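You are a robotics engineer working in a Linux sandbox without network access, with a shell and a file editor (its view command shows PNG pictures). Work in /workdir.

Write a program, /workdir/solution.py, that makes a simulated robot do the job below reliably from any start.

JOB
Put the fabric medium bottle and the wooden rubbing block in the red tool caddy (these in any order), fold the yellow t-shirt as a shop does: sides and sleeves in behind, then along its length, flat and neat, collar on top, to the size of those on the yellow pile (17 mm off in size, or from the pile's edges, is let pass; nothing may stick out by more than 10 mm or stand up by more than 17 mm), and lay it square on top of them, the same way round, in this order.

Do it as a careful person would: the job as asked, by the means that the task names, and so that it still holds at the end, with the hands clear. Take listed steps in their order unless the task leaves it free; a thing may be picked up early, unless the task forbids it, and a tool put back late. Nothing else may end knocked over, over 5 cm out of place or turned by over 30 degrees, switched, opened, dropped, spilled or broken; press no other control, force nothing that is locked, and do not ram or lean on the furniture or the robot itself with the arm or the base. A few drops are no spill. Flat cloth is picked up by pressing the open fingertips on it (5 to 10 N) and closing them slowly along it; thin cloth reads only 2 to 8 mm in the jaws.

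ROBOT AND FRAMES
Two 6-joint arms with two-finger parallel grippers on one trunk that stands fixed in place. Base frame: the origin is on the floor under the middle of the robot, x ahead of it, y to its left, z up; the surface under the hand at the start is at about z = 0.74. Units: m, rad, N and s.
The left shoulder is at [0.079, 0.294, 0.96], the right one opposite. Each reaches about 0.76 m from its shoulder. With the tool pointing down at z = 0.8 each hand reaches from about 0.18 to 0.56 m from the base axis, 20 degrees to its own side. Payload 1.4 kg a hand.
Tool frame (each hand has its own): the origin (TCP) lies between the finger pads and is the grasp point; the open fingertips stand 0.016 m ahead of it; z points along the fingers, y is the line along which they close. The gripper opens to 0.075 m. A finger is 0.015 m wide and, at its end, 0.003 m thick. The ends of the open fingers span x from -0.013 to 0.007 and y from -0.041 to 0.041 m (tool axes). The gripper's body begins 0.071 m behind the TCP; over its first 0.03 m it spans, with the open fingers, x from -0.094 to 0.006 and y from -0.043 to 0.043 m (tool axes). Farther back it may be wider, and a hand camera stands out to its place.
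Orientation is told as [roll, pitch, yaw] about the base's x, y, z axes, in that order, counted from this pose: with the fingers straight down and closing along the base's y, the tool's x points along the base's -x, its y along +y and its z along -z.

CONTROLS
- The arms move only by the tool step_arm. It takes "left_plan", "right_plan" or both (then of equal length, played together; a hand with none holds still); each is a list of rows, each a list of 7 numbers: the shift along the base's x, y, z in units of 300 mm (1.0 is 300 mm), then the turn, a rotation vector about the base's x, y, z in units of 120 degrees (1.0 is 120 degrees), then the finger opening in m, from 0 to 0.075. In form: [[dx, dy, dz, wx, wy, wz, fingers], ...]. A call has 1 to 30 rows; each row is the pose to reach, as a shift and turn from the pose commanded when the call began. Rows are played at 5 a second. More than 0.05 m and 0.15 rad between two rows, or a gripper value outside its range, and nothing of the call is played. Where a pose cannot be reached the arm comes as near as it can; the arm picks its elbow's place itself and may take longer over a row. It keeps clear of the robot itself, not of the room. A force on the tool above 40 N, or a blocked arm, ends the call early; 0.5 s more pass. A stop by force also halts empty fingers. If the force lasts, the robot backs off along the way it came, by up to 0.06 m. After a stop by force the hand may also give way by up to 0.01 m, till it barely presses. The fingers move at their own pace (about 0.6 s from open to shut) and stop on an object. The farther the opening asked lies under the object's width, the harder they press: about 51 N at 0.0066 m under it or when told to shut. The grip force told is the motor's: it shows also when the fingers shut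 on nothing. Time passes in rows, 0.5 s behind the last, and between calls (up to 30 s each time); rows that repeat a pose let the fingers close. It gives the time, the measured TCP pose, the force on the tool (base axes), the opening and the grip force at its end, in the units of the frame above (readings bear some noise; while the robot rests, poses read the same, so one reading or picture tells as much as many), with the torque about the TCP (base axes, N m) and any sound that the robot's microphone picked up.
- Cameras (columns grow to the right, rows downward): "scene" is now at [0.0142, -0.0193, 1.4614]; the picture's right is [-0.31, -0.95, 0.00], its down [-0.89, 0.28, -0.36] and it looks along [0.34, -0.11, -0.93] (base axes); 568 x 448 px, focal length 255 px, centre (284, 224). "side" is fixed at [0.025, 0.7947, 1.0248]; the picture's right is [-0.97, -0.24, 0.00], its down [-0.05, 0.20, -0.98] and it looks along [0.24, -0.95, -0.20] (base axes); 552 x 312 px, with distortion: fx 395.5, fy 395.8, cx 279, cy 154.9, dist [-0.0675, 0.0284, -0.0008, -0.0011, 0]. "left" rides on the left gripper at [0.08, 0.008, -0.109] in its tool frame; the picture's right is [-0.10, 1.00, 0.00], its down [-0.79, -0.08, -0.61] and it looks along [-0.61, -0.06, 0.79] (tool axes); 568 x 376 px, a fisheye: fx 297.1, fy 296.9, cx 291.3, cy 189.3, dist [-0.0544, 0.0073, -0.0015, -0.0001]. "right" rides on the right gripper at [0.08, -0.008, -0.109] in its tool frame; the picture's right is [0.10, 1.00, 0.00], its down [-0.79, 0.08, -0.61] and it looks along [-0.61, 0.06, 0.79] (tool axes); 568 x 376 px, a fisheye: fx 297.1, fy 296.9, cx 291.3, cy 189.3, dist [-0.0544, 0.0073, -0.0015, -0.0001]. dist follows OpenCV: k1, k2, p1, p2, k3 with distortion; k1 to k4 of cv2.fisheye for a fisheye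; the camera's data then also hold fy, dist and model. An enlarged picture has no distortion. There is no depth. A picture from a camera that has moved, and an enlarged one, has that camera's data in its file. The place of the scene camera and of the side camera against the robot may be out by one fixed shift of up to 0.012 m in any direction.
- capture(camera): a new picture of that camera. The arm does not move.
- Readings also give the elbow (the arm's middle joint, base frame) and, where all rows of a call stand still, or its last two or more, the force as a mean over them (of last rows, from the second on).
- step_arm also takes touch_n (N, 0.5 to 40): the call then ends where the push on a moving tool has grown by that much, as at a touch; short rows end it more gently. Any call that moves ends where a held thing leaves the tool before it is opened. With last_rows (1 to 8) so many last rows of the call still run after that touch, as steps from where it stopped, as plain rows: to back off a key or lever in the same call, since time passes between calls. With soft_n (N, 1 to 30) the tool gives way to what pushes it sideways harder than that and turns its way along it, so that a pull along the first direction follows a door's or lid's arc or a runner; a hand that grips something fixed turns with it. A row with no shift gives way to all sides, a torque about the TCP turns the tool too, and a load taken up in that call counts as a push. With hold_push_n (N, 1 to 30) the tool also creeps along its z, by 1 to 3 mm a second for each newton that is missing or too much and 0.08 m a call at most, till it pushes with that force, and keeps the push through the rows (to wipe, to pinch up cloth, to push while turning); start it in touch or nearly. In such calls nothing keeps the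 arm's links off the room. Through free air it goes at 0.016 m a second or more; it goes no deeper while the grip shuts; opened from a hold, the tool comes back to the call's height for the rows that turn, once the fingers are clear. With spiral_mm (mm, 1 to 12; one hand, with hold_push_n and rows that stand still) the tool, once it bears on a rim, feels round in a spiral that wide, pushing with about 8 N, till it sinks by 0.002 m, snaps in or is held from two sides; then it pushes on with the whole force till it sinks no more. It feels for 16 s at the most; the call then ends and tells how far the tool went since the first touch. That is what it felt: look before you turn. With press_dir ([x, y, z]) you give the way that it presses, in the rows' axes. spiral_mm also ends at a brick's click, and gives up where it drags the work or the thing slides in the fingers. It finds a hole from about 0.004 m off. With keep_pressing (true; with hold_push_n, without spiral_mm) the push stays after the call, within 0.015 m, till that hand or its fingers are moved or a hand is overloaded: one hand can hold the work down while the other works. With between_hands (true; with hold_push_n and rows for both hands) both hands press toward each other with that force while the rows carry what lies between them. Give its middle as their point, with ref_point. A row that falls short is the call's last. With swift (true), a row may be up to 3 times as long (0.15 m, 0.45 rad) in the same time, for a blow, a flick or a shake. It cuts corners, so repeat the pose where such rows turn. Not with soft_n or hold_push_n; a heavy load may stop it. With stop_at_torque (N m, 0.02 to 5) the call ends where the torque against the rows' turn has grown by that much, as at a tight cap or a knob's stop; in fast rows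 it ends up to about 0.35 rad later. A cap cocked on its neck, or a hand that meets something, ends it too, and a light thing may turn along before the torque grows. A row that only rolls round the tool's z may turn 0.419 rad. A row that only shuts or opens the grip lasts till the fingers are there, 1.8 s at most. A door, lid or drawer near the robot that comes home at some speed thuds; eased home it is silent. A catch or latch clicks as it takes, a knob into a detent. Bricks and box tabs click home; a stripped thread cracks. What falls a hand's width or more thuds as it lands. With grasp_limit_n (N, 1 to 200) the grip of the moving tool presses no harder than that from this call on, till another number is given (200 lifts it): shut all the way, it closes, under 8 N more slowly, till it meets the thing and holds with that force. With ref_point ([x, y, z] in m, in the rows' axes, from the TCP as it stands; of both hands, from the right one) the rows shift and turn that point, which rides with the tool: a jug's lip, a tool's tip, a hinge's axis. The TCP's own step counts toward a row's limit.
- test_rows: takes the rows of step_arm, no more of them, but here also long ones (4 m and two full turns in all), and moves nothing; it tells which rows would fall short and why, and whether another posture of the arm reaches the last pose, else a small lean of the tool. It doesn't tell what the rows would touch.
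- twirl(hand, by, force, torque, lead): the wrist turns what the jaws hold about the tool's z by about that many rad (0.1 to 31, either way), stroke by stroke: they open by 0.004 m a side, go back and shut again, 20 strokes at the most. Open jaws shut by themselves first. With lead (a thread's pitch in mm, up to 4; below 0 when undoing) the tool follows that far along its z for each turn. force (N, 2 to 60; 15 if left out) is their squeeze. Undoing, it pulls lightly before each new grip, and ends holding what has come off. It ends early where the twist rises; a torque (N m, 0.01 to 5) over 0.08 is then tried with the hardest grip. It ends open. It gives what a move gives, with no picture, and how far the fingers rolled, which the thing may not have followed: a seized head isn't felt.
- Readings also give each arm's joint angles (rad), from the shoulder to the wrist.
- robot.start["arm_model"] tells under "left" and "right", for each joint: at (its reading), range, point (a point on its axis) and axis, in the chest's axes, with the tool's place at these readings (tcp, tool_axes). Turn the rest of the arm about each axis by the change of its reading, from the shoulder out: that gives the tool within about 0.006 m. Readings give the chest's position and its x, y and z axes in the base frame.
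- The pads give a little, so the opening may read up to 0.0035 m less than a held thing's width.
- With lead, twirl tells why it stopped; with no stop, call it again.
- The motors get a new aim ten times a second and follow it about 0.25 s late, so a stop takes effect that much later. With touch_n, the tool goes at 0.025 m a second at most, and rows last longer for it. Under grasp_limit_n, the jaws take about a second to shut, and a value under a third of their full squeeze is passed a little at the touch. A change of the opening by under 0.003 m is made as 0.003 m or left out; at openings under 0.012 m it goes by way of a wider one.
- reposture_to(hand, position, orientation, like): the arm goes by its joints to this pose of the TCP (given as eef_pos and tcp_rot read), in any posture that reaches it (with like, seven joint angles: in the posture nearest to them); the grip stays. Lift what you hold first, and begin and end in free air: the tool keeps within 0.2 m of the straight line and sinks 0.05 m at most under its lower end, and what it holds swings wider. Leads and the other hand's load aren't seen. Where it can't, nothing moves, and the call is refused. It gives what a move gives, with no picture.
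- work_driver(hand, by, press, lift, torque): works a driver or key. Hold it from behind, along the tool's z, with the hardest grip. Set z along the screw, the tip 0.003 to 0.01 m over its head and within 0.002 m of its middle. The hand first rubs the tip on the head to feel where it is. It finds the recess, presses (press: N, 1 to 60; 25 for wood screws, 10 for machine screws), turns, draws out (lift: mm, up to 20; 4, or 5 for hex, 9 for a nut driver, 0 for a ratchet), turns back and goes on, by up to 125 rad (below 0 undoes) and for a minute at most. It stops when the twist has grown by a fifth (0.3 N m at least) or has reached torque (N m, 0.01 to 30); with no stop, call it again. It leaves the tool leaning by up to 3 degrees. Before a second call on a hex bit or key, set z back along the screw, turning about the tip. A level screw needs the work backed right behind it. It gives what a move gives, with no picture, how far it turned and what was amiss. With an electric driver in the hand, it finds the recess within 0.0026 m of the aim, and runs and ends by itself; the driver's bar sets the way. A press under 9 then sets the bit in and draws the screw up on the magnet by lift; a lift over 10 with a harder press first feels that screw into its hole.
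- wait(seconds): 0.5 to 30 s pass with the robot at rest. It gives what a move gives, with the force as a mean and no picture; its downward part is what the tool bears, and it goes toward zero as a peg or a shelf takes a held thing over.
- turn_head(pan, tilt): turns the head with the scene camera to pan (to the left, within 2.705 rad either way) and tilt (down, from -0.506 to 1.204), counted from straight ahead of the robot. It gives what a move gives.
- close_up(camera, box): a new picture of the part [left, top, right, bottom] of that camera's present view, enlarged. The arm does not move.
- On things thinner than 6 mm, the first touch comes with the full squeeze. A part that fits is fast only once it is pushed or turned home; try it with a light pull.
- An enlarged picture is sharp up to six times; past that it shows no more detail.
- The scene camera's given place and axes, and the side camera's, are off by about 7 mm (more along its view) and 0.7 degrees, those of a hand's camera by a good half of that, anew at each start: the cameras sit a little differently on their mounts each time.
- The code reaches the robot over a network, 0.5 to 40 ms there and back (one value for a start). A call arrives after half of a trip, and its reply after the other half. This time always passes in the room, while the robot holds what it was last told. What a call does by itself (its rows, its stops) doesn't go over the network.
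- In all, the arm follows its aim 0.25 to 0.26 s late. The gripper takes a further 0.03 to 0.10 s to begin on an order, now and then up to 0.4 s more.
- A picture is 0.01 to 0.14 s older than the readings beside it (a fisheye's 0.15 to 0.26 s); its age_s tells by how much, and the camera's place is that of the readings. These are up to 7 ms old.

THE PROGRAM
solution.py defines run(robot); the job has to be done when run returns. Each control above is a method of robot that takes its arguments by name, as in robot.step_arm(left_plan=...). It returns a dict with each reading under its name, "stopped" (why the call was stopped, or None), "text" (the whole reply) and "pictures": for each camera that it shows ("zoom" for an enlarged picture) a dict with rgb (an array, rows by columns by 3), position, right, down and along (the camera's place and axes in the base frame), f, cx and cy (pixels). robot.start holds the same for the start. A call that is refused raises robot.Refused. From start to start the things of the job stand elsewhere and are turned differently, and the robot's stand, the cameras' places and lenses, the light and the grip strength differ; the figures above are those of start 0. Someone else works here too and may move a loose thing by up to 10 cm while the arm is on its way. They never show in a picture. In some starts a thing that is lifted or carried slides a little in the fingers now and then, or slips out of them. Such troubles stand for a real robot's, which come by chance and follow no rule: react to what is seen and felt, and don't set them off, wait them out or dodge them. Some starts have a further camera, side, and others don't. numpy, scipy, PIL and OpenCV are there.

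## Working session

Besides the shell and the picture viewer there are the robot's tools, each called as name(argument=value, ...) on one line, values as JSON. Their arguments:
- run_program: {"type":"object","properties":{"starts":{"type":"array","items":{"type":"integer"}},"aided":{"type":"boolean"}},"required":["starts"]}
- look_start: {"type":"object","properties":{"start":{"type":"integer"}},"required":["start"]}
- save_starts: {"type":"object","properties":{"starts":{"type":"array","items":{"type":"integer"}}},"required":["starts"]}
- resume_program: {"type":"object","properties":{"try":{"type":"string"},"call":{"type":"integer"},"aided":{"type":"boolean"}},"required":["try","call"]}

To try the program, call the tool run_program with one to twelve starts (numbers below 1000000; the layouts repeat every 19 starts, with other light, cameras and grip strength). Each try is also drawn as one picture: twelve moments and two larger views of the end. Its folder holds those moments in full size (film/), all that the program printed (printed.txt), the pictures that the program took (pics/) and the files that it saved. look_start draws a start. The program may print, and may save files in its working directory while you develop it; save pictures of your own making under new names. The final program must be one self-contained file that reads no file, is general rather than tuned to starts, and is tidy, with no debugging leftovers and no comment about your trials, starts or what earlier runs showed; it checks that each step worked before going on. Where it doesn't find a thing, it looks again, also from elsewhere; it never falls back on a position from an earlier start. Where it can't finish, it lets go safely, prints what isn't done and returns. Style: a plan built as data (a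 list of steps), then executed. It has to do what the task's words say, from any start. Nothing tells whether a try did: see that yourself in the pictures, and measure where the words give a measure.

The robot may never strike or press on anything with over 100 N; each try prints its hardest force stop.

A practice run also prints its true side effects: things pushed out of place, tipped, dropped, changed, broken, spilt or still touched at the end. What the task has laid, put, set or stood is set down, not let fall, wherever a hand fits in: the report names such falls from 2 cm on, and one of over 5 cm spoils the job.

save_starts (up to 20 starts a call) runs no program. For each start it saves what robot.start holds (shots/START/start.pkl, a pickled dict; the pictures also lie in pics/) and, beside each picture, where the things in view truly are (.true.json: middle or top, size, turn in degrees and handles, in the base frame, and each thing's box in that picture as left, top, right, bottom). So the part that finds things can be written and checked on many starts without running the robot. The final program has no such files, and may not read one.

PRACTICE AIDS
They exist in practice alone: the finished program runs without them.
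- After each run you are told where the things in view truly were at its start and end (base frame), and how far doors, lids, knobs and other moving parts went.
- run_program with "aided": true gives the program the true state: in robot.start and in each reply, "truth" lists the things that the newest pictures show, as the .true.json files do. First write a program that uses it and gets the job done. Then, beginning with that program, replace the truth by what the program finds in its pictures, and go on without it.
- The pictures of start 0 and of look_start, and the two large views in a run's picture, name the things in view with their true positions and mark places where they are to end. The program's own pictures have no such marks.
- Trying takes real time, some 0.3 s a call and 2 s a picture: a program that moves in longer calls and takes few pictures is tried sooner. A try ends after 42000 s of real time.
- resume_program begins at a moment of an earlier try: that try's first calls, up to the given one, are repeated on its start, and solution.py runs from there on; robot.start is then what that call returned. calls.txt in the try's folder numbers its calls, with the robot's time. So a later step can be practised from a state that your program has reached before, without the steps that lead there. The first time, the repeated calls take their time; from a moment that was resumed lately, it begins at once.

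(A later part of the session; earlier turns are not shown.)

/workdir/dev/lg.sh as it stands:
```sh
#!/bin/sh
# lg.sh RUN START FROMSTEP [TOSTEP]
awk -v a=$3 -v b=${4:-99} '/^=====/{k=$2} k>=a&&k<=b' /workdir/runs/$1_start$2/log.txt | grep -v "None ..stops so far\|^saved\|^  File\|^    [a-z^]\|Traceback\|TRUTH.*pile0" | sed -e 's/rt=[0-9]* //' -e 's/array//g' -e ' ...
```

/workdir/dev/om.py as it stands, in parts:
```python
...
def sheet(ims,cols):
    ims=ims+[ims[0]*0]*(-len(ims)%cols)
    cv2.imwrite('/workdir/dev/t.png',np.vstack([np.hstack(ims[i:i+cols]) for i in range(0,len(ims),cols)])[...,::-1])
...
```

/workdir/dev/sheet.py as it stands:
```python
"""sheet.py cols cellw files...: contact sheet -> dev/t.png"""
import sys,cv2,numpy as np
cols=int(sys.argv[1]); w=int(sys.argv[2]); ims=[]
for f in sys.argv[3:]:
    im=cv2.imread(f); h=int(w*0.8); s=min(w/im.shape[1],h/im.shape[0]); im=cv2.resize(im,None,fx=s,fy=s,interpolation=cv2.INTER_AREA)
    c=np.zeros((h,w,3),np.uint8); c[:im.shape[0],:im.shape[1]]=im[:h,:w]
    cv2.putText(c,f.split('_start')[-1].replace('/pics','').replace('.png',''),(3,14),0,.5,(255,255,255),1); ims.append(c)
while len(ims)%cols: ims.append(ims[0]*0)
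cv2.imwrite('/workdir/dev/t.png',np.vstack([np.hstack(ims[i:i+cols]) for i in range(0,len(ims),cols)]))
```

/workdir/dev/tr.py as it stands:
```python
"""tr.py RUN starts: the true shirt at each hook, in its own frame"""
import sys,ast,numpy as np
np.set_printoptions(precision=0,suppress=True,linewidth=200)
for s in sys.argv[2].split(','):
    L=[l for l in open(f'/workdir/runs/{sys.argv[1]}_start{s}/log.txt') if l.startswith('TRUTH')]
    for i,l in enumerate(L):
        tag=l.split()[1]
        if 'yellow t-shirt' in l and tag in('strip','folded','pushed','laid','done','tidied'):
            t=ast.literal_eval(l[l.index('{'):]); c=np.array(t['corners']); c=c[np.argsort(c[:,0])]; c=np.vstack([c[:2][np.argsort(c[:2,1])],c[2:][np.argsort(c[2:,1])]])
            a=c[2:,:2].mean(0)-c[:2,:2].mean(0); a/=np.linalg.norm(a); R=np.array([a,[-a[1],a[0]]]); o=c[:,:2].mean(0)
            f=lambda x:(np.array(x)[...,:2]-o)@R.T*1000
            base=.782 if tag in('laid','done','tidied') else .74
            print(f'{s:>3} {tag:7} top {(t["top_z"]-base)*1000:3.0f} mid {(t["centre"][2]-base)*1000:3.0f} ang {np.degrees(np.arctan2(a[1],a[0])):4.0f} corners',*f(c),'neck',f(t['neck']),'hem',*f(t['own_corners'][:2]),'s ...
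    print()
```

run_program(starts=[17,14,4,12,9,40], aided=true)

```text
start 17: the program ran to its end; ended at 317 s after 298 calls; force stops 2, the hardest at 46 N; side effects: tee pile was pushed out of place; picture: runs/038_start17/film.png
truly, at the start (base frame, m): fabric medium bottle middle [0.247, -0.006, 0.79], turned -114.0 degrees; tool caddy top [0.348, 0.145, 0.744], turned -90.0 degrees; wooden rubbing block middle [0.443, 0.043, 0.757], turned -90.0 degrees; yellow t-shirt middle [0.424, -0.24, 0.742], its own corners (two of the hem, then the upper outer ends) [[0.193, -0.073, 0.742], [0.193, -0.406, 0.742], [0.539, -0.492, 0.743], [0.539, 0.012, 0.743]], the middle of its top edge [0.627, -0.24, 0.742], 100% lying open; red tool caddy middle [0.348, 0.145, 0.76], turned -90.0 degrees
truly, at the end (base frame, m): fabric medium bottle middle [0.302, 0.156, 0.794], turned -84.0 degrees; tool caddy top [0.348, 0.147, 0.744], turned -89.0 degrees; wooden rubbing block middle [0.39, 0.145, 0.761], turned -77.0 degrees; yellow t-shirt middle [0.263, -0.068, 0.797], its own corners (two of the hem, then the upper outer ends) [[0.3, -0.031, 0.797], [0.376, -0.074, 0.792], [0.294, -0.019, 0.805], [0.286, -0.051, 0.807]], the middle of its top edge [0.328, 0.008, 0.792], 24% lying open; flank fin middle [0.528, 0.574, 0.771], turned -90.0 degrees; title plaque middle [0.468, 0.625, 0.767], turned -90.0 degrees
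FAILED at 10 Trouble('the pile is not in view')

start 14: the program ran to its end; ended at 357 s after 302 calls; force stops 0; side effects: tee pile was pushed out of place; picture: runs/038_start14/film.png
truly, at the start (base frame, m): fabric medium bottle middle [0.364, -0.038, 0.79], turned -62.0 degrees; tool caddy top [0.448, 0.095, 0.744], turned -90.0 degrees; wooden rubbing block middle [0.527, -0.011, 0.757], turned -94.0 degrees; yellow t-shirt middle [0.524, -0.29, 0.742], its own corners (two of the hem, then the upper outer ends) [[0.293, -0.123, 0.742], [0.293, -0.456, 0.742], [0.639, -0.542, 0.743], [0.639, -0.038, 0.743]], the middle of its top edge [0.727, -0.29, 0.742], 100% lying open; title plaque middle [0.568, 0.575, 0.767], turned -90.0 degrees; flank fin middle [0.628, 0.524, 0.771], turned -90.0 degrees; red tool caddy middle [0.448, 0.095, 0.76], turned -90.0 degrees; little crown middle [0.628, 0.625, 0.771], turned -90.0 degrees
truly, at the end (base frame, m): fabric medium bottle middle [0.407, 0.102, 0.794], turned -36.0 degrees; wooden rubbing block middle [0.479, 0.092, 0.761], turned -78.0 degrees; yellow t-shirt middle [0.579, -0.148, 0.753], its own corners (two of the hem, then the upper outer ends) [[0.559, -0.135, 0.741], [0.6, -0.225, 0.741], [0.604, -0.117, 0.75], [0.64, -0.175, 0.749]], the middle of its top edge [0.701, -0.131, 0.742], 31% lying open
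FAILED at 9 Trouble('the fingers get no hold on the shirt')

start 4: the program ran to its end; ended at 243 s after 209 calls; force stops 0; side effects: none; picture: runs/038_start4/film.png
truly, at the start (base frame, m): fabric medium bottle middle [0.442, 0.109, 0.79], turned -67.0 degrees; tool caddy top [0.498, 0.245, 0.744], turned -90.0 degrees; wooden rubbing block middle [0.563, 0.14, 0.757], turned -83.0 degrees; yellow t-shirt middle [0.574, -0.14, 0.742], its own corners (two of the hem, then the upper outer ends) [[0.343, 0.027, 0.742], [0.343, -0.306, 0.742], [0.689, -0.392, 0.743], [0.689, 0.113, 0.743]], the middle of its top edge [0.777, -0.14, 0.742], 100% lying open; red tool caddy middle [0.498, 0.245, 0.76], turned -90.0 degrees
truly, at the end (base frame, m): fabric medium bottle middle [0.462, 0.246, 0.794], turned -53.0 degrees; tool caddy top [0.498, 0.245, 0.744], turned -90.0 degrees; wooden rubbing block middle [0.538, 0.238, 0.761], turned -74.0 degrees; yellow t-shirt middle [0.605, -0.091, 0.754], its own corners (two of the hem, then the upper outer ends) [[0.602, -0.032, 0.741], [0.569, -0.085, 0.742], [0.663, -0.029, 0.741], [0.638, -0.162, 0.747]], the middle of its top edge [0.732, -0.142, 0.742], 29% lying open; red tool caddy middle [0.498, 0.245, 0.76], turned -90.0 degrees
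FAILED at 7 Trouble('the shirt does not slide')

start 12: the program ran to its end; ended at 304 s after 268 calls; force stops 0; side effects: tee pile was pushed out of place; picture: runs/038_start12/film.png
truly, at the start (base frame, m): fabric medium bottle middle [0.248, 0.003, 0.79], turned -98.0 degrees; tool caddy top [0.348, 0.145, 0.744], turned -90.0 degrees; wooden rubbing block middle [0.365, -0.035, 0.757], turned -79.0 degrees; yellow t-shirt middle [0.424, -0.24, 0.742], its own corners (two of the hem, then the upper outer ends) [[0.193, -0.073, 0.742], [0.193, -0.406, 0.742], [0.539, -0.492, 0.743], [0.539, 0.012, 0.743]], the middle of its top edge [0.627, -0.24, 0.742], 100% lying open; red tool caddy middle [0.348, 0.145, 0.76], turned -90.0 degrees
truly, at the end (base frame, m): fabric medium bottle middle [0.296, 0.148, 0.794], turned -68.0 degrees; tool caddy top [0.348, 0.145, 0.744], turned -90.0 degrees; wooden rubbing block middle [0.387, 0.139, 0.761], turned -77.0 degrees; yellow t-shirt middle [0.312, -0.6, 0.782], its own corners (two of the hem, then the upper outer ends) [[0.398, -0.533, 0.792], [0.404, -0.655, 0.777], [0.363, -0.557, 0.785], [0.346, -0.658, 0.781]], the middle of its top edge [0.428, -0.646, 0.771], 31% lying open; flank fin middle [0.528, 0.574, 0.771], turned -90.0 degrees; title plaque middle [0.468, 0.625, 0.767], turned -90.0 degrees

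start 9: the program ran to its end; ended at 396 s after 331 calls; force stops 0; side effects: tee pile was pushed out of place; tee pile was pushed out of place; picture: runs/038_start9/film.png
truly, at the start (base frame, m): fabric medium bottle middle [0.438, 0.046, 0.79], turned -65.0 degrees; tool caddy top [0.498, 0.195, 0.744], turned -90.0 degrees; wooden rubbing block middle [0.526, 0.044, 0.757], turned -95.0 degrees; yellow t-shirt middle [0.574, -0.19, 0.742], its own corners (two of the hem, then the upper outer ends) [[0.343, -0.023, 0.742], [0.343, -0.356, 0.742], [0.689, -0.442, 0.743], [0.689, 0.063, 0.743]], the middle of its top edge [0.777, -0.19, 0.742], 100% lying open; red tool caddy middle [0.498, 0.195, 0.76], turned -90.0 degrees
truly, at the end (base frame, m): fabric medium bottle middle [0.47, 0.209, 0.777], turned -155.0 degrees; tool caddy top [0.498, 0.197, 0.744], turned -90.0 degrees; wooden rubbing block middle [0.529, 0.191, 0.761], turned -81.0 degrees; yellow t-shirt middle [0.512, -0.6, 0.773], its own corners (two of the hem, then the upper outer ends) [[0.59, -0.53, 0.777], [0.613, -0.582, 0.77], [0.535, -0.546, 0.783], [0.557, -0.637, 0.774]], the middle of its top edge [0.626, -0.579, 0.766], 26% lying open
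FAILED at 10 Trouble('the pile is not back in its place')

start 40: the program ran to its end; ended at 386 s after 323 calls; force stops 0; side effects: tee pile was pushed out of place; tee pile was pushed out of place; picture: runs/038_start40/film.png
truly, at the start (base frame, m): fabric medium bottle middle [0.3, -0.044, 0.79], turned -109.0 degrees; tool caddy top [0.448, 0.095, 0.744], turned -90.0 degrees; wooden rubbing block middle [0.458, -0.025, 0.757], turned -112.0 degrees; yellow t-shirt middle [0.524, -0.29, 0.742], its own corners (two of the hem, then the upper outer ends) [[0.293, -0.123, 0.742], [0.293, -0.456, 0.742], [0.639, -0.542, 0.743], [0.639, -0.038, 0.743]], the middle of its top edge [0.727, -0.29, 0.742], 100% lying open; red tool caddy middle [0.448, 0.095, 0.76], turned -90.0 degrees
truly, at the end (base frame, m): fabric medium bottle middle [0.422, 0.094, 0.794], turned -47.0 degrees; tool caddy top [0.448, 0.094, 0.744], turned -90.0 degrees; wooden rubbing block middle [0.49, 0.087, 0.761], turned -77.0 degrees; yellow t-shirt middle [0.385, -0.696, 0.778], its own corners (two of the hem, then the upper outer ends) [[0.493, -0.697, 0.779], [0.462, -0.729, 0.768], [0.435, -0.677, 0.784], [0.416, -0.737, 0.781]], the middle of its top edge [0.502, -0.723, 0.762], 24% lying open; title plaque middle [0.568, 0.575, 0.767], turned -90.0 degrees
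FAILED at 10 Refused('557 is not a number from 0 to 552')
```

```bash
cd /workdir; python3 dev/tr.py 038 17,14,4,12,9,40; for s in 17 14 4 12 9 40; do echo "== $s"; grep -h "^width\|^held\|measure_packet\|^LAY\|^PILE\|TEST\|leant\|was blocked\|out of reach\|see_pile" runs/038_start$s/log.txt | sed -e 's/np.float64//g; s/Frame(origin=array//g; s/array//g' | cut -c1-150; done
```

```text
 17 strip   top  20 mid   6 ang   -6 corners [-210.  -97.] [-209.   97.] [213. -93.] [205.  93.] neck [219.  -7.] hem [-208.   42.] [-208.  -27.] slv [124.  58.] [134. -34.]
 17 folded  top  36 mid  14 ang   -6 corners [-97. -96.] [-104.   96.] [105. -97.] [96. 97.] neck [110.  -8.] hem [-28.  22.] [ -7. -28.] slv [22. 51.] [ 35. -31.]
 17 pushed  top  37 mid  14 ang   -7 corners [-95. -95.] [-102.   95.] [102. -97.] [94. 97.] neck [109.  -9.] hem [-27.  18.] [ -8. -25.] slv [23. 50.] [ 35. -32.]
 17 done    top  42 mid  15 ang   18 corners [ -92. -103.] [-57. 103.] [ 91. -94.] [58. 94.] neck [74. 56.] hem [35. 27.] [ 95. -37.] slv [33. 40.] [16. 12.]

 14 strip   top  28 mid   6 ang   -5 corners [-213.  -97.] [-200.   97.] [206. -93.] [207.  93.] neck [218.  -8.] hem [-195.   36.] [-214.  -64.] slv [110.  35.] [140. -49.]
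 14 folded  top  37 mid  13 ang   -3 corners [-104. -101.] [-96. 101.] [100. -96.] [100.  96.] neck [108. -10.] hem [-38.  17.] [-18. -80.] slv [11. 26.] [ 36. -41.]
 14 pushed  top  38 mid  13 ang   -3 corners [-107. -101.] [-90. 101.] [ 98. -96.] [98. 96.] neck [107. -11.] hem [-36.  14.] [-20. -78.] slv [11. 26.] [ 34. -41.]
 14 pushed  top  37 mid  13 ang   11 corners [-101.  -98.] [-97.  98.] [  99. -100.] [ 99. 100.] neck [111.  -7.] hem [-35.  16.] [-12. -83.] slv [14. 25.] [ 38. -39.]
 14 pushed  top  37 mid  13 ang    8 corners [-103. -100.] [-94. 100.] [  96. -100.] [101. 100.] neck [111.  -8.] hem [-32.  15.] [ -7. -78.] slv [14. 27.] [ 39. -39.]

  4 strip   top  25 mid   7 ang   -5 corners [-214.  -85.] [-205.   85.] [215. -79.] [205.  79.] neck [214.  -9.] hem [-202.   30.] [-213.  -19.] slv [114.  79.] [126. -59.]
  4 folded  top  46 mid  15 ang  -10 corners [-90. -89.] [-119.   89.] [111. -82.] [98. 82.] neck [109. -10.] hem [-41.  67.] [-51.  -2.] slv [17. 79.] [ 25. -54.]
  4 pushed  top  43 mid  14 ang  -11 corners [-97. -81.] [-120.   81.] [115. -82.] [102.  82.] neck [114. -10.] hem [-37.  64.] [-58.   2.] slv [19. 80.] [ 28. -55.]
  4 pushed  top  43 mid  14 ang  -13 corners [-98. -80.] [-120.   80.] [116. -82.] [102.  82.] neck [115. -11.] hem [-36.  63.] [-57.   3.] slv [19. 79.] [ 28. -55.]
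  4 pushed  top  42 mid  14 ang  -15 corners [-98. -82.] [-119.   82.] [116. -83.] [101.  83.] neck [115. -12.] hem [-39.  62.] [-57.   2.] slv [19. 80.] [ 29. -55.]

 12 strip   top  25 mid   7 ang   -3 corners [-202. -100.] [-212.  100.] [209. -86.] [204.  86.] neck [214.  -6.] hem [-213.   56.] [-211.  -63.] slv [126.  68.] [127. -48.]
 12 folded  top  39 mid  13 ang   -5 corners [-96. -90.] [-115.   90.] [110. -87.] [102.  87.] neck [112.  -6.] hem [-61.  72.] [-64. -42.] slv [27. 61.] [ 28. -49.]
 12 pushed  top  38 mid  14 ang   -3 corners [-101.  -81.] [-110.   81.] [112. -87.] [100.  87.] neck [112.  -6.] hem [-57.  64.] [-63. -37.] slv [26. 60.] [ 29. -50.]
 12 done    top  28 mid   9 ang   -1 corners [-102.  -85.] [-110.   85.] [110. -95.] [102.  95.] neck [115. -14.] hem [61. 89.] [ 95. -29.] slv [31. 58.] [ 38. -44.]

  9 strip   top  24 mid   6 ang   -4 corners [-211.  -93.] [-209.   93.] [217. -89.] [203.  89.] neck [218.  -8.] hem [-209.   43.] [-209.  -24.] slv [128.  67.] [128. -54.]
  9 folded  top  39 mid  13 ang   -5 corners [-96. -89.] [-109.   89.] [106. -89.] [99. 89.] neck [110.  -8.] hem [-49.  28.] [-37. -25.] slv [21. 64.] [ 23. -51.]
  9 pushed  top  38 mid  14 ang   -3 corners [-95. -88.] [-108.   88.] [106. -89.] [97. 89.] neck [109.  -9.] hem [-46.  22.] [-35. -23.] slv [20. 63.] [ 24. -52.]
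  9 done    top  29 mid   9 ang   -2 corners [-100.  -85.] [-96.  85.] [ 107. -103.] [ 89. 103.] neck [118. -18.] hem [101.  75.] [105. -23.] slv [44. 58.] [ 34. -54.]

 40 strip   top  38 mid   9 ang   -8 corners [-198.  -82.] [-208.   82.] [208. -95.] [198.  95.] neck [224.   3.] hem [-195.   18.] [-170.  -23.] slv [130.  40.] [142. -48.]
 40 folded  top  52 mid  17 ang   -8 corners [-89. -96.] [-100.   96.] [ 95. -99.] [93. 99.] neck [116.  -1.] hem [-30.   7.] [  7. -31.] slv [34. 36.] [ 36. -41.]
 40 pushed  top  47 mid  16 ang   -2 corners [-88. -97.] [-95.  97.] [  94. -100.] [ 89. 100.] neck [113.  -2.] hem [-34.   2.] [  6. -30.] slv [32. 38.] [ 37. -41.]
 40 pushed  top  45 mid  16 ang   -4 corners [-88. -96.] [-96.  96.] [  92. -100.] [ 91. 100.] neck [112.  -3.] hem [-32.   4.] [  7. -27.] slv [33. 39.] [ 37. -39.]
 40 pushed  top  46 mid  16 ang   -4 corners [-88. -92.] [-98.  92.] [  95. -100.] [ 92. 100.] neck [115.  -2.] hem [-29.   3.] [ 12. -27.] slv [35. 40.] [ 41. -38.]
 40 done    top  44 mid  13 ang    3 corners [-89. -80.] [-104.   80.] [  89. -102.] [104. 102.] neck [116.   1.] hem [102.  30.] [ 83. -20.] slv [41. 37.] [ 41. -38.]

== 17
   > see_pile ([ 0.3272, -0.6342]), angle=(5.1790157916124))
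width 0.19231190841002405 ([ 0.6879, -0.1655]), angle=(-5.813878195403067)) [[ 0.0001 -0.0049]
held {'left': ([-0.2224,  0.0548]), 'right': ([-0.2212, -0.0584])}
   > measure_packet (([ 0.4612, -0.1505]), angle=-7.789062640549712), (0.2296))
   > measure_packet (([ 0.716, -0.122]), angle=-8.60233402886278), (0.2289))
   > see_pile ([ 0.3273, -0.6338]), angle=(5.1536725099927265))
   > see_pile ([ 0.3462, -0.0594]), angle=(-7.894381051428699))
    ! None ["left hand out of reach, approached as far as the arm can: row 2 (row 2: the arm can't take that pose from this posture; short by 0.006 m 
    ! stopped in row 3 (left hand): the arm was blocked; the commanded pose is now the measured one ['stopped in row 3 (left hand): the arm was blocke
held {'left': ([-0.2029,  0.0311]), 'right': ([-0.2017, -0.0635])}
LAY still 0.1945945945945946 185 (([ 0.3061, -0.073 ]), angle=(-0.8412415936411222)), ([ 0.,  0.,  0., -0., -0., -0.]))
LAY still 0.1891891891891892 185 (([ 0.3061, -0.0734]), angle=(-0.7363344772663512)), ([ 0.,  0.,  0., -0., -0., -0.]))
LAY still 1.0 185 False
LAY still 1.0 185 False
LAY still 1.0 185 False
LAY still 1.0 185 False
LAY ([ 0.3061, -0.0734]), angle=(-0.7363344772663512)) False
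LAY steer 0.0
LAY ([ 0.3061, -0.0734]), angle=(-0.7363344772663512)) False
LAY steer 0.0
== 14
   > see_pile ([ 0.4878, -0.6648]), angle=(-10.775813790951556))
width 0.19839294796239298 ([ 0.7129, -0.1729]), angle=(-5.906039000273772)) [[ 0.     -0.0013]
held {'left': ([-0.2227,  0.0547]), 'right': ([-0.2208, -0.0579])}
   > measure_packet (([ 0.4828, -0.1509]), angle=-5.648241214403319), (0.2291))
   > measure_packet (([ 0.7066, -0.2167]), angle=-23.705610855932584), (0.2281))
    ! None ['left hand out of reach, approached as far as the arm can: row 6 (row 6: the arm is stretched; short by 0.014 m and 0.0 rad)']
   > measure_packet (([ 0.7203, -0.1196]), angle=10.103381041745957), (0.229))
   > measure_packet (([ 0.7141, -0.1888]), angle=-12.762273671605465), (0.2299))
   > see_pile ([ 0.4877, -0.6652]), angle=(-10.568812454740439))
   > see_pile ([ 0.3416, -0.1198]), angle=(-12.743635269393973))
   > see_pile ([ 0.3568, -0.1045]), angle=(-13.224382134049124))
== 4
   > see_pile ([ 0.4436, -0.4743]), angle=(-1.779121286368301))
width 0.1707884733694899 ([ 0.7444, -0.1529]), angle=(-4.29017066423977)) [[-0.0001 -0.0076]
held {'left': ([-0.2202,  0.0567]), 'right': ([-0.223 , -0.0564])}
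   > measure_packet (([ 0.5232, -0.1593]), angle=-8.693948999746638), (0.2384))
   > measure_packet (([ 0.7236, -0.1302]), angle=-9.402765732781734), (0.2425))
   > measure_packet (([ 0.7358, -0.1405]), angle=-11.615851980577899), (0.2434))
   > measure_packet (([ 0.7427, -0.1427]), angle=-12.732009982479285), (0.2453))
== 12
   > see_pile ([ 0.3358, -0.6182]), angle=(4.759918545737623))
width 0.18379611696295647 ([ 0.6856, -0.1618]), angle=(-4.423364976368758)) [[-0.0001 -0.0079]
held {'left': ([-0.2198,  0.0566]), 'right': ([-0.2191, -0.0559])}
   > measure_packet (([ 0.4669, -0.1473]), angle=-4.291310355932368), (0.2385))
   > measure_packet (([ 0.7285, -0.1211]), angle=0.7181566876914625), (0.2351))
   > see_pile ([ 0.3357, -0.6181]), angle=(4.595874504551541))
   > see_pile ([ 0.362 , -0.1277]), angle=(1.5481761841095771))
held {'left': ([-0.2061,  0.0524]), 'right': ([-0.2037, -0.0586])}
LAY still 1.0 191 False
LAY still 1.0 191 False
LAY still 1.0 191 False
LAY still 1.0 191 False
LAY ([ 0.362 , -0.1277]), angle=(1.5481761841095771)) [-0.001  0.006]
LAY steer -1.1698884191153471
LAY ([ 0.362 , -0.1277]), angle=(1.5481761841095771)) [0.001 0.006]
LAY steer -2.339776838230695
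PILE pushed ([ 0.3354, -0.6178]), angle=(1.3988857474546705))
PILE ([ 0.3112, -0.6209]), angle=(-16.087350213863047)) ([ 0.3357, -0.6181]), angle=(4.595874504551541))
== 9
   > see_pile ([ 0.4977, -0.5932]), angle=(1.1064737896997885))
width 0.18038088744672817 ([ 0.745 , -0.1617]), angle=(-5.106131050725419)) [[ 0.     -0.0009]
held {'left': ([-0.2205,  0.0565]), 'right': ([-0.2207, -0.0584])}
   > measure_packet (([ 0.5247, -0.1508]), angle=-7.390665627150241), (0.2334))
   > measure_packet (([ 0.7249, -0.1198]), angle=-5.691125575355013), (0.2317))
   > see_pile ([ 0.4977, -0.593 ]), angle=(0.8736367370368265))
   > see_pile ([ 0.3476, -0.0807]), angle=(-3.7860336376766455))
   > see_pile ([ 0.348 , -0.0785]), angle=(-3.583348549481566))
held {'left': ([-0.2015,  0.0557]), 'right': ([-0.2   , -0.0579])}
LAY still 1.0 81 False
LAY still 1.0 81 False
LAY still 1.0 81 False
LAY still 1.0 81 False
LAY ([ 0.348 , -0.0785]), angle=(-3.583348549481566)) [ 0.003 -0.002]
LAY steer 0.3956699598758357
LAY ([ 0.348 , -0.0785]), angle=(-3.583348549481566)) [0.004 0.001]
LAY steer 0.19783497993788407
PILE pushed ([ 0.4936, -0.5932]), angle=(2.939382264899436))
PILE ([ 0.3788, -0.2477]), angle=(20.553334471419337)) ([ 0.4977, -0.593 ]), angle=(0.8736367370368265))
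PILE pushed ([ 0.4915, -0.5937]), angle=(2.918986442288258))
PILE ([ 0.4148, -0.3097]), angle=(23.52412775996027)) ([ 0.4977, -0.593 ]), angle=(0.8736367370368265))
PILE pushed ([ 0.4927, -0.5955]), angle=(2.7270987187340836))
PILE ([ 0.4606, -0.3832]), angle=(16.36029899500514)) ([ 0.4977, -0.593 ]), angle=(0.8736367370368265))
== 40
   > see_pile ([ 0.4274, -0.6854]), angle=(1.9723622881698213))
    ! None ['the left forearm leant on something, up to 11 N']
width 0.18438498437376355 ([ 0.7209, -0.1754]), angle=(-7.691436069403928)) [[-0.0003  0.0067]
held {'left': ([-0.2244,  0.0517]), 'right': ([-0.2232, -0.0594])}
   > measure_packet (([ 0.4744, -0.1557]), angle=-11.87761548682378), (0.2272))
   > measure_packet (([ 0.7102, -0.142 ]), angle=7.674816586647479), (0.218))
   > measure_packet (([ 0.7256, -0.1874]), angle=-8.55588768542597), (0.2301))
   > measure_packet (([ 0.7189, -0.1475]), angle=6.514246461275883), (0.22))
   > see_pile ([ 0.4272, -0.6849]), angle=(1.8920457880158423))
   > see_pile ([ 0.3689, -0.1773]), angle=(6.376219770761037))
held {'left': ([-0.1928,  0.0541]), 'right': ([-0.1916, -0.0589])}
LAY still 1.0 196 False
LAY still 1.0 196 False
LAY still 1.0 196 False
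LAY still 1.0 196 False
LAY ([ 0.3689, -0.1773]), angle=(6.376219770761037)) [ 0.005 -0.014]
LAY steer 2.9165889235481885
LAY ([ 0.3689, -0.1773]), angle=(6.376219770761037)) [ 0.007 -0.006]
LAY steer 4.166555605068828
PILE pushed ([ 0.4236, -0.6848]), angle=(-0.9374823521938112))
PILE ([ 0.4267, -0.6294]), angle=(-6.980405182220767)) ([ 0.4272, -0.6849]), angle=(1.8920457880158423))
PILE pushed ([ 0.4152, -0.6869]), angle=(-1.858960332623809))
PILE ([ 0.4044, -0.6967]), angle=(-10.393283194102953)) ([ 0.4272, -0.6849]), angle=(1.8920457880158423))
```

```bash
cd /workdir; for s in 14 40 4; do echo == $s; grep -h "TRUTH pushed yellow\|TRUTH folded yellow" runs/038_start$s/log.txt | sed -e "s/'own_corners.*'neck'/neck/" | cut -c1-260; done; W=135 dev/lg.sh 038 14 7 7 | grep -v "reposture\|TRUTH\|close_up\|park" | head -64
```

```text
== 14
TRUTH folded yellow t-shirt {'centre': [0.337, -0.138, 0.753], 'corners': [[0.245, -0.232, 0.748], [0.449, -0.239, 0.756], [0.461, -0.048, 0.742], [0.265, -0.031, 0.747]], 'top_z': 0.777, neck: [0.462, -0.154, 0.742]}
TRUTH pushed yellow t-shirt {'centre': [0.581, -0.155, 0.753], 'corners': [[0.487, -0.249, 0.749], [0.692, -0.255, 0.754], [0.702, -0.063, 0.742], [0.514, -0.049, 0.747]], 'top_z': 0.778, neck: [0.705, -0.17, 0.742]}
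TRUTH pushed yellow t-shirt {'centre': [0.577, -0.145, 0.753], 'corners': [[0.477, -0.062, 0.764], [0.511, -0.256, 0.748], [0.708, -0.219, 0.752], [0.67, -0.023, 0.743]], 'top_z': 0.777, neck: [0.702, -0.126, 0.742]}
TRUTH pushed yellow t-shirt {'centre': [0.578, -0.15, 0.753], 'corners': [[0.485, -0.061, 0.763], [0.504, -0.261, 0.749], [0.701, -0.233, 0.752], [0.678, -0.034, 0.747]], 'top_z': 0.777, neck: [0.703, -0.14, 0.742]}
== 40
TRUTH folded yellow t-shirt {'centre': [0.333, -0.131, 0.757], 'corners': [[0.245, -0.212, 0.76], [0.427, -0.239, 0.748], [0.451, -0.043, 0.741], [0.259, -0.02, 0.756]], 'top_z': 0.792, neck: [0.46, -0.145, 0.742]}
TRUTH pushed yellow t-shirt {'centre': [0.579, -0.166, 0.756], 'corners': [[0.5, -0.255, 0.758], [0.682, -0.265, 0.747], [0.685, -0.065, 0.741], [0.501, -0.061, 0.755]], 'top_z': 0.787, neck: [0.705, -0.168, 0.742]}
TRUTH pushed yellow t-shirt {'centre': [0.585, -0.167, 0.756], 'corners': [[0.503, -0.254, 0.757], [0.682, -0.271, 0.748], [0.696, -0.072, 0.741], [0.509, -0.062, 0.754]], 'top_z': 0.785, neck: [0.709, -0.176, 0.742]}
TRUTH pushed yellow t-shirt {'centre': [0.589, -0.167, 0.756], 'corners': [[0.504, -0.249, 0.758], [0.686, -0.27, 0.748], [0.697, -0.07, 0.741], [0.507, -0.065, 0.753]], 'top_z': 0.786, neck: [0.713, -0.174, 0.742]}
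== 4
TRUTH folded yellow t-shirt {'centre': [0.383, -0.118, 0.755], 'corners': [[0.301, -0.2, 0.762], [0.5, -0.228, 0.749], [0.516, -0.065, 0.749], [0.304, -0.02, 0.755]], 'top_z': 0.786, neck: [0.511, -0.157, 0.742]}
TRUTH pushed yellow t-shirt {'centre': [0.585, -0.088, 0.754], 'corners': [[0.493, -0.159, 0.754], [0.701, -0.2, 0.749], [0.719, -0.036, 0.748], [0.5, 0.004, 0.746]], 'top_z': 0.783, neck: [0.713, -0.129, 0.742]}
TRUTH pushed yellow t-shirt {'centre': [0.598, -0.092, 0.754], 'corners': [[0.502, -0.158, 0.754], [0.71, -0.209, 0.749], [0.734, -0.046, 0.748], [0.518, 0.003, 0.746]], 'top_z': 0.783, neck: [0.725, -0.14, 0.742]}
TRUTH pushed yellow t-shirt {'centre': [0.605, -0.091, 0.754], 'corners': [[0.508, -0.156, 0.755], [0.715, -0.211, 0.749], [0.743, -0.047, 0.748], [0.53, 0.008, 0.757]], 'top_z': 0.782, neck: [0.732, -0.142, 0.742]}
===== 7 slide the shirt outward
 > measure_packet (Frame(origin=([ 0.4828, -0.1509]), angle=-5.648241214403319), np.float64(0.2291))
#158 t=194.8 move<slide n=20 L p=[ 0.3352 -0.0833 0.7858] e=[-3 3 0] lean=[-97 33 -1] F=[-1.1, 0.4, 2.1] w=0.0195 g=0.0
#158 t=194.8 move<slide n=20 R p=[ 0.3208 -0.1852 0.7858] e=[-8 1 0] lean=[78 36 2] F=[0.6, 0.9, 1.2] w=0.0205 g=0.0
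#159 t=195.5 slide<push_shirt_out n=1 L p=[ 0.3397 -0.086 0.7668] e=[1 0 1] lean=[-97 33 -3] F=[-3.9, 3.5, 1.5] w=0.0195 g=0.1
#159 t=195.5 slide<push_shirt_out n=1 R p=[ 0.3224 -0.1848 0.7665] e=[-6 1 0] lean=[78 36 1] F=[0.7, -0.2, 3.5] w=0.0205 g=0.0
#160 t=196.7 touch_down<press_along n=3 L p=[ 0.3392 -0.0867 0.7597] e=[1 0 6] lean=[-98 34 -3] F=[-1.5, 1.2, 4.3] w=0.0195 g=0.1
#160 t=196.7 touch_down<press_along n=3 R p=[ 0.3263 -0.1847 0.7609] e=[-2 1 6] lean=[78 36 0] F=[-0.1, -0.2, 4.9] w=0.0205 g=0.0
#161 t=197.9 touch_down<press_along n=3 L p=[ 0.3389 -0.0889 0.7562] e=[ 0 -3 6] lean=[-98 34 -3] F=[-1.7, 3.5, 8.7] w=0.0195 g=0.1
#161 t=197.9 touch_down<press_along n=3 R p=[ 0.3268 -0.1835 0.7568] e=[-2 2 6] lean=[78 36 0] F=[-2.9, -2.2, 8.3] w=0.0205 g=0.1
#162 t=199.0 touch_down<press_along n=3 L p=[ 0.3393 -0.089 0.7561] e=[ 1 -3 6] lean=[-98 34 -3] F=[-1.5, 2.7, 8.4] w=0.0195 g=0.0
#162 t=199.0 touch_down<press_along n=3 R p=[ 0.3274 -0.1834 0.7565] e=[-1 2 6] lean=[78 37 0] F=[-1.3, -1.4, 8.5] w=0.0205 g=0.1
#163 t=200.0 press_along<slide n=2 L p=[ 0.3782 -0.0955 0.7572] e=[ 1 -8 6] lean=[-98 36 -3] F=[-5.7, 4.1, 5.8] w=0.0195 g=0.0
#163 t=200.0 press_along<slide n=2 R p=[ 0.3702 -0.1866 0.7574] e=[2 4 6] lean=[78 37 -1] F=[-4.3, 2.1, 5.9] w=0.0205 g=0.1
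#164 t=201.0 press_along<slide n=2 L p=[ 0.4177 -0.0948 0.7572] e=[ 1 -10 6] lean=[-98 36 -3] F=[-7.2, 3.5, 6.6] w=0.0195 g=0.1
#164 t=201.0 press_along<slide n=2 R p=[ 0.4067 -0.1898 0.7571] e=[2 6 6] lean=[78 38 -1] F=[-5.2, 1.7, 6.7] w=0.0205 g=0.1
#165 t=201.9 press_along<slide n=2 L p=[ 0.4562 -0.0962 0.757 ] e=[ 1 -11 6] lean=[-98 37 -3] F=[-7.3, 3.7, 7.2] w=0.0195 g=0.1
#165 t=201.9 press_along<slide n=2 R p=[ 0.4466 -0.1931 0.7569] e=[3 7 6] lean=[78 38 -1] F=[-4.7, 1.4, 6.9] w=0.0205 g=0.1
#166 t=202.9 press_along<slide n=2 L p=[ 0.4932 -0.0989 0.7571] e=[ -1 -12 6] lean=[-98 37 0] F=[-9.4, 4.3, 6.8] w=0.0195 g=0.1
#166 t=202.9 press_along<slide n=2 R p=[ 0.4863 -0.197 0.7571] e=[3 7 6] lean=[78 38 -1] F=[-6.7, 2.3, 7.8] w=0.0205 g=0.0
#167 t=204.1 press_along<slide n=3 L p=[ 0.5282 -0.1024 0.758 ] e=[ -6 -13 6] lean=[-98 36 8] F=[-9.7, 5.1, 8.9] w=0.0195 g=0.8
#167 t=204.1 press_along<slide n=3 R p=[ 0.5247 -0.1995 0.7565] e=[2 7 6] lean=[78 38 -1] F=[-6.8, 0.7, 6.7] w=0.0205 g=0.1
#168 t=205.2 press_along<slide n=3 L p=[ 0.5802 -0.0961 0.7558] e=[ 1 -5 6] lean=[-98 47 12] F=[-8.3, 4.3, 6.0] w=0.0195 g=0.0
#168 t=205.2 press_along<slide n=3 R p=[ 0.5665 -0.2022 0.757 ] e=[3 7 6] lean=[78 38 -1] F=[-8.7, 1.5, 7.4] w=0.0205 g=0.0
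#169 t=206.0 press_along<slide n=1 L p=[ 0.5801 -0.1074 0.7607] e=[ 8 -8 6] lean=[-98 48 14] F=[7.4, -2.1, 5.8] w=0.0195 g=0.2
#169 t=206.0 press_along<slide n=1 R p=[ 0.5662 -0.2026 0.7571] e=[4 8 6] lean=[78 38 -1] F=[-0.7, 1.4, 6.6] w=0.0205 g=0.0
#170 t=207.4 press_along<slide n=4 L p=[ 0.5791 -0.1087 0.7824] e=[ -1 -1 -12] lean=[-98 46 12] F=[7.7, -3.8, -3.4] w=0.0195 g=0.1
#170 t=207.4 press_along<slide n=4 R p=[ 0.5673 -0.2005 0.7876] e=[ 1 2 -3] lean=[78 37 -1] F=[0.9, 0.0, -2.9] w=0.0205 g=0.1
 > measure_packet (Frame(origin=([ 0.7066, -0.2167]), angle=-23.705610855932584), np.float64(0.2281))
HOOK pushed
#177 t=215.4 push_shirt_out wait {'seconds': 0.5}
#179 t=220.2 move<slide n=20 L p=[ 0.5901 -0.111 0.7893] e=[1 0 3] lean=[-92 46 18] F=[-1.8, 0.7, 3.4] w=0.0195 g=0.0
#179 t=220.2 move<slide n=20 R p=[ 0.5447 -0.2013 0.7885] e=[-4 1 2] lean=[78 36 1] F=[-0.4, -0.1, 2.5] w=0.0205 g=0.2
#180 t=221.0 slide<push_shirt_out n=1 L p=[ 0.5951 -0.1119 0.7684] e=[ 6 -1 2] lean=[-92 46 15] F=[-9.1, 5.4, 1.7] w=0.0195 g=0.1
#180 t=221.0 slide<push_shirt_out n=1 R p=[ 0.5463 -0.201 0.769 ] e=[-3 1 3] lean=[78 36 1] F=[-1.8, 0.7, 2.9] w=0.0205 g=0.1
#181 t=222.2 touch_down<press_along n=3 L p=[ 0.5931 -0.1123 0.7641] e=[ 4 -2 6] lean=[-92 46 14] F=[-4.1, 2.6, 4.4] w=0.0195 g=0.0
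#181 t=222.2 touch_down<press_along n=3 R p=[ 0.5483 -0.2006 0.7608] e=[-1 2 6] lean=[78 36 1] F=[-0.9, 0.0, 3.7] w=0.0205 g=0.1
#182 t=223.3 touch_down<press_along n=3 L p=[ 0.5942 -0.1153 0.7611] e=[ 5 -5 6] lean=[-93 47 15] F=[-9.5, 4.9, 7.3] w=0.0195 g=0.0
#182 t=223.3 touch_down<press_along n=3 R p=[ 0.5493 -0.2009 0.7548] e=[0 1 6] lean=[78 36 1] F=[-0.5, -0.5, 6.7] w=0.0205 g=0.2
#183 t=224.5 touch_down<press_along n=3 L p=[ 0.5947 -0.1161 0.761 ] e=[ 5 -5 6] lean=[-93 47 15] F=[-11.0, 7.0, 8.6] w=0.0195 g=0.0
#183 t=224.5 touch_down<press_along n=3 R p=[ 0.5495 -0.2003 0.7541] e=[0 2 6] lean=[78 37 1] F=[-8.3, -0.2, 7.5] w=0.0205 g=0.5
#184 t=225.5 press_along<slide n=2 L p=[ 0.5916 -0.1159 0.7624] e=[ 13 -12 6] lean=[-97 45 17] F=[8.4, -4.8, 2.2] w=0.0192 g=0.0
#184 t=225.5 press_along<slide n=2 R p=[ 0.555 -0.2002 0.7544] e=[1 5 6] lean=[78 37 1] F=[-9.5, 1.4, 7.5] w=0.0205 g=0.0
#185 t=226.2 press_along<slide n=1 L p=[ 0.5903 -0.1155 0.7794] e=[ 27 -21 6] lean=[-98 48 19] F=[4.8, -3.7, 8.1] w=0.0189 g=0.0
#185 t=226.2 press_along<slide n=1 R p=[ 0.5661 -0.2019 0.7546] e=[1 6 6] lean=[78 38 1] F=[-8.6, 0.8, 6.8] w=0.0205 g=0.2
#186 t=227.0 press_along<slide n=1 L p=[ 0.5749 -0.1083 0.7779] e=[ 26 -22 6] lean=[-99 49 19] F=[6.7, -4.5, 6.4] w=0.0189 g=0.0
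#186 t=227.0 press_along<slide n=1 R p=[ 0.5657 -0.2016 0.7548] e=[1 8 6] lean=[78 38 1] F=[-4.4, 1.6, 6.2] w=0.0205 g=0.0
#187 t=228.8 press_along<slide n=6 L p=[ 0.5773 -0.1119 0.7791] e=[0 0 0] lean=[-98 45 12] F=[1.1, 0.2, 0.9] w=0.0195 g=0.1
#187 t=228.8 press_along<slide n=6 R p=[ 0.5686 -0.2013 0.7843] e=[0 0 0] lean=[78 37 0] F=[0.3, 1.3, -4.1] w=0.0205 g=0.1
 ! None ['left hand out of reach, approached as far as the arm can: row 6 (row 6: the arm is stretched; short by 0.014 m and 0.0 rad)']
 > measure_packet (Frame(origin=([ 0.7203, -0.1196]), angle=10.103381041745957), np.float64(0.229))
HOOK pushed
#194 t=237.1 push_shirt_out wait {'seconds': 0.5}
#196 t=242.2 move<slide n=21 L p=[ 0.5641 -0.0954 0.7884] e=[0 1 2] lean=[-97 33 18] F=[-1.1, 0.2, 2.7] w=0.0195 g=0.1
#196 t=242.2 move<slide n=21 R p=[ 0.5764 -0.1939 0.7898] e=[-5 1 4] lean=[77 36 1] F=[-0.6, -1.1, 3.5] w=0.0205 g=0.1
#197 t=242.9 slide<push_shirt_out n=1 L p=[ 0.5708 -0.0988 0.772 ] e=[ 7 -2 6] lean=[-98 34 16] F=[-9.6, 7.1, 2.6] w=0.0195 g=0.1
#197 t=242.9 slide<push_shirt_out n=1 R p=[ 0.5775 -0.1934 0.7694] e=[-4 2 3] lean=[78 36 1] F=[-7.6, -0.6, 0.9] w=0.0205 g=0.1
#198 t=244.1 touch_down<press_along n=3 L p=[ 0.5683 -0.0979 0.7634] e=[ 4 -1 6] lean=[-98 34 15] F=[-3.0, 1.6, 4.5] w=0.0195 g=0.1
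#198 t=244.1 touch_down<press_along n=3 R p=[ 0.58 -0.1934 0.7622] e=[-1 2 6] lean=[78 36 1] F=[-0.3, -0.4, 2.6] w=0.0205 g=0.1
#199 t=245.2 touch_down<press_along n=3 L p=[ 0.5684 -0.0994 0.7612] e=[ 5 -3 6] lean=[-98 34 15] F=[-0.5, 0.9, 6.7] w=0.0195 g=0.1
#199 t=245.2 touch_down<press_along n=3 R p=[ 0.5815 -0.1929 0.7569] e=[0 2 6] lean=[78 36 1] F=[-3.9, -0.5, 7.0] w=0.0205 g=0.1
#200 t=246.4 touch_down<press_along n=3 L p=[ 0.5689 -0.1002 0.7606] e=[ 5 -4 6] lean=[-98 35 15] F=[-8.7, 6.4, 6.9] w=0.0195 g=0.0
#200 t=246.4 touch_down<press_along n=3 R p=[ 0.5815 -0.1927 0.7566] e=[0 2 6] lean=[78 36 0] F=[-1.8, -0.9, 7.3] w=0.0205 g=0.0
#201 t=247.9 press_along<slide n=2 L p=[ 0.5761 -0.1064 0.761 ] e=[ 4 -5 6] lean=[-98 47 12] F=[-0.5, 1.5, 7.4] w=0.0195 g=0.1
```

```bash
cd /workdir; cat > dev/pk.py <<'EOF'
"""pk.py RUN starts caller cols w : pictures taken by calls whose log line holds `caller`"""
import sys,glob,re,os
run,starts,caller,cols,w=sys.argv[1:6]
out=[]
for s in starts.split(','):
    d=f'/workdir/runs/{run}_start{s}'
    pics=sorted(f for f in glob.glob(d+'/pics/*.png') if not f.split('/')[-1].startswith('000'))
    ev=[l for l in open(d+'/log.txt') if re.search(r" (capture|close_up) \{'camera': '(\w+)'",l)]
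    pics=pics[len(pics)-len(ev):]
    out+=[p for p,e in zip(pics,ev) if re.search(caller,e)]
os.system(f'python3 /workdir/dev/sheet.py {cols} {w} '+' '.join(out))
EOF
python3 dev/pk.py 038 14,40,4 see_folded 5 360
```

```text
(no output)
```

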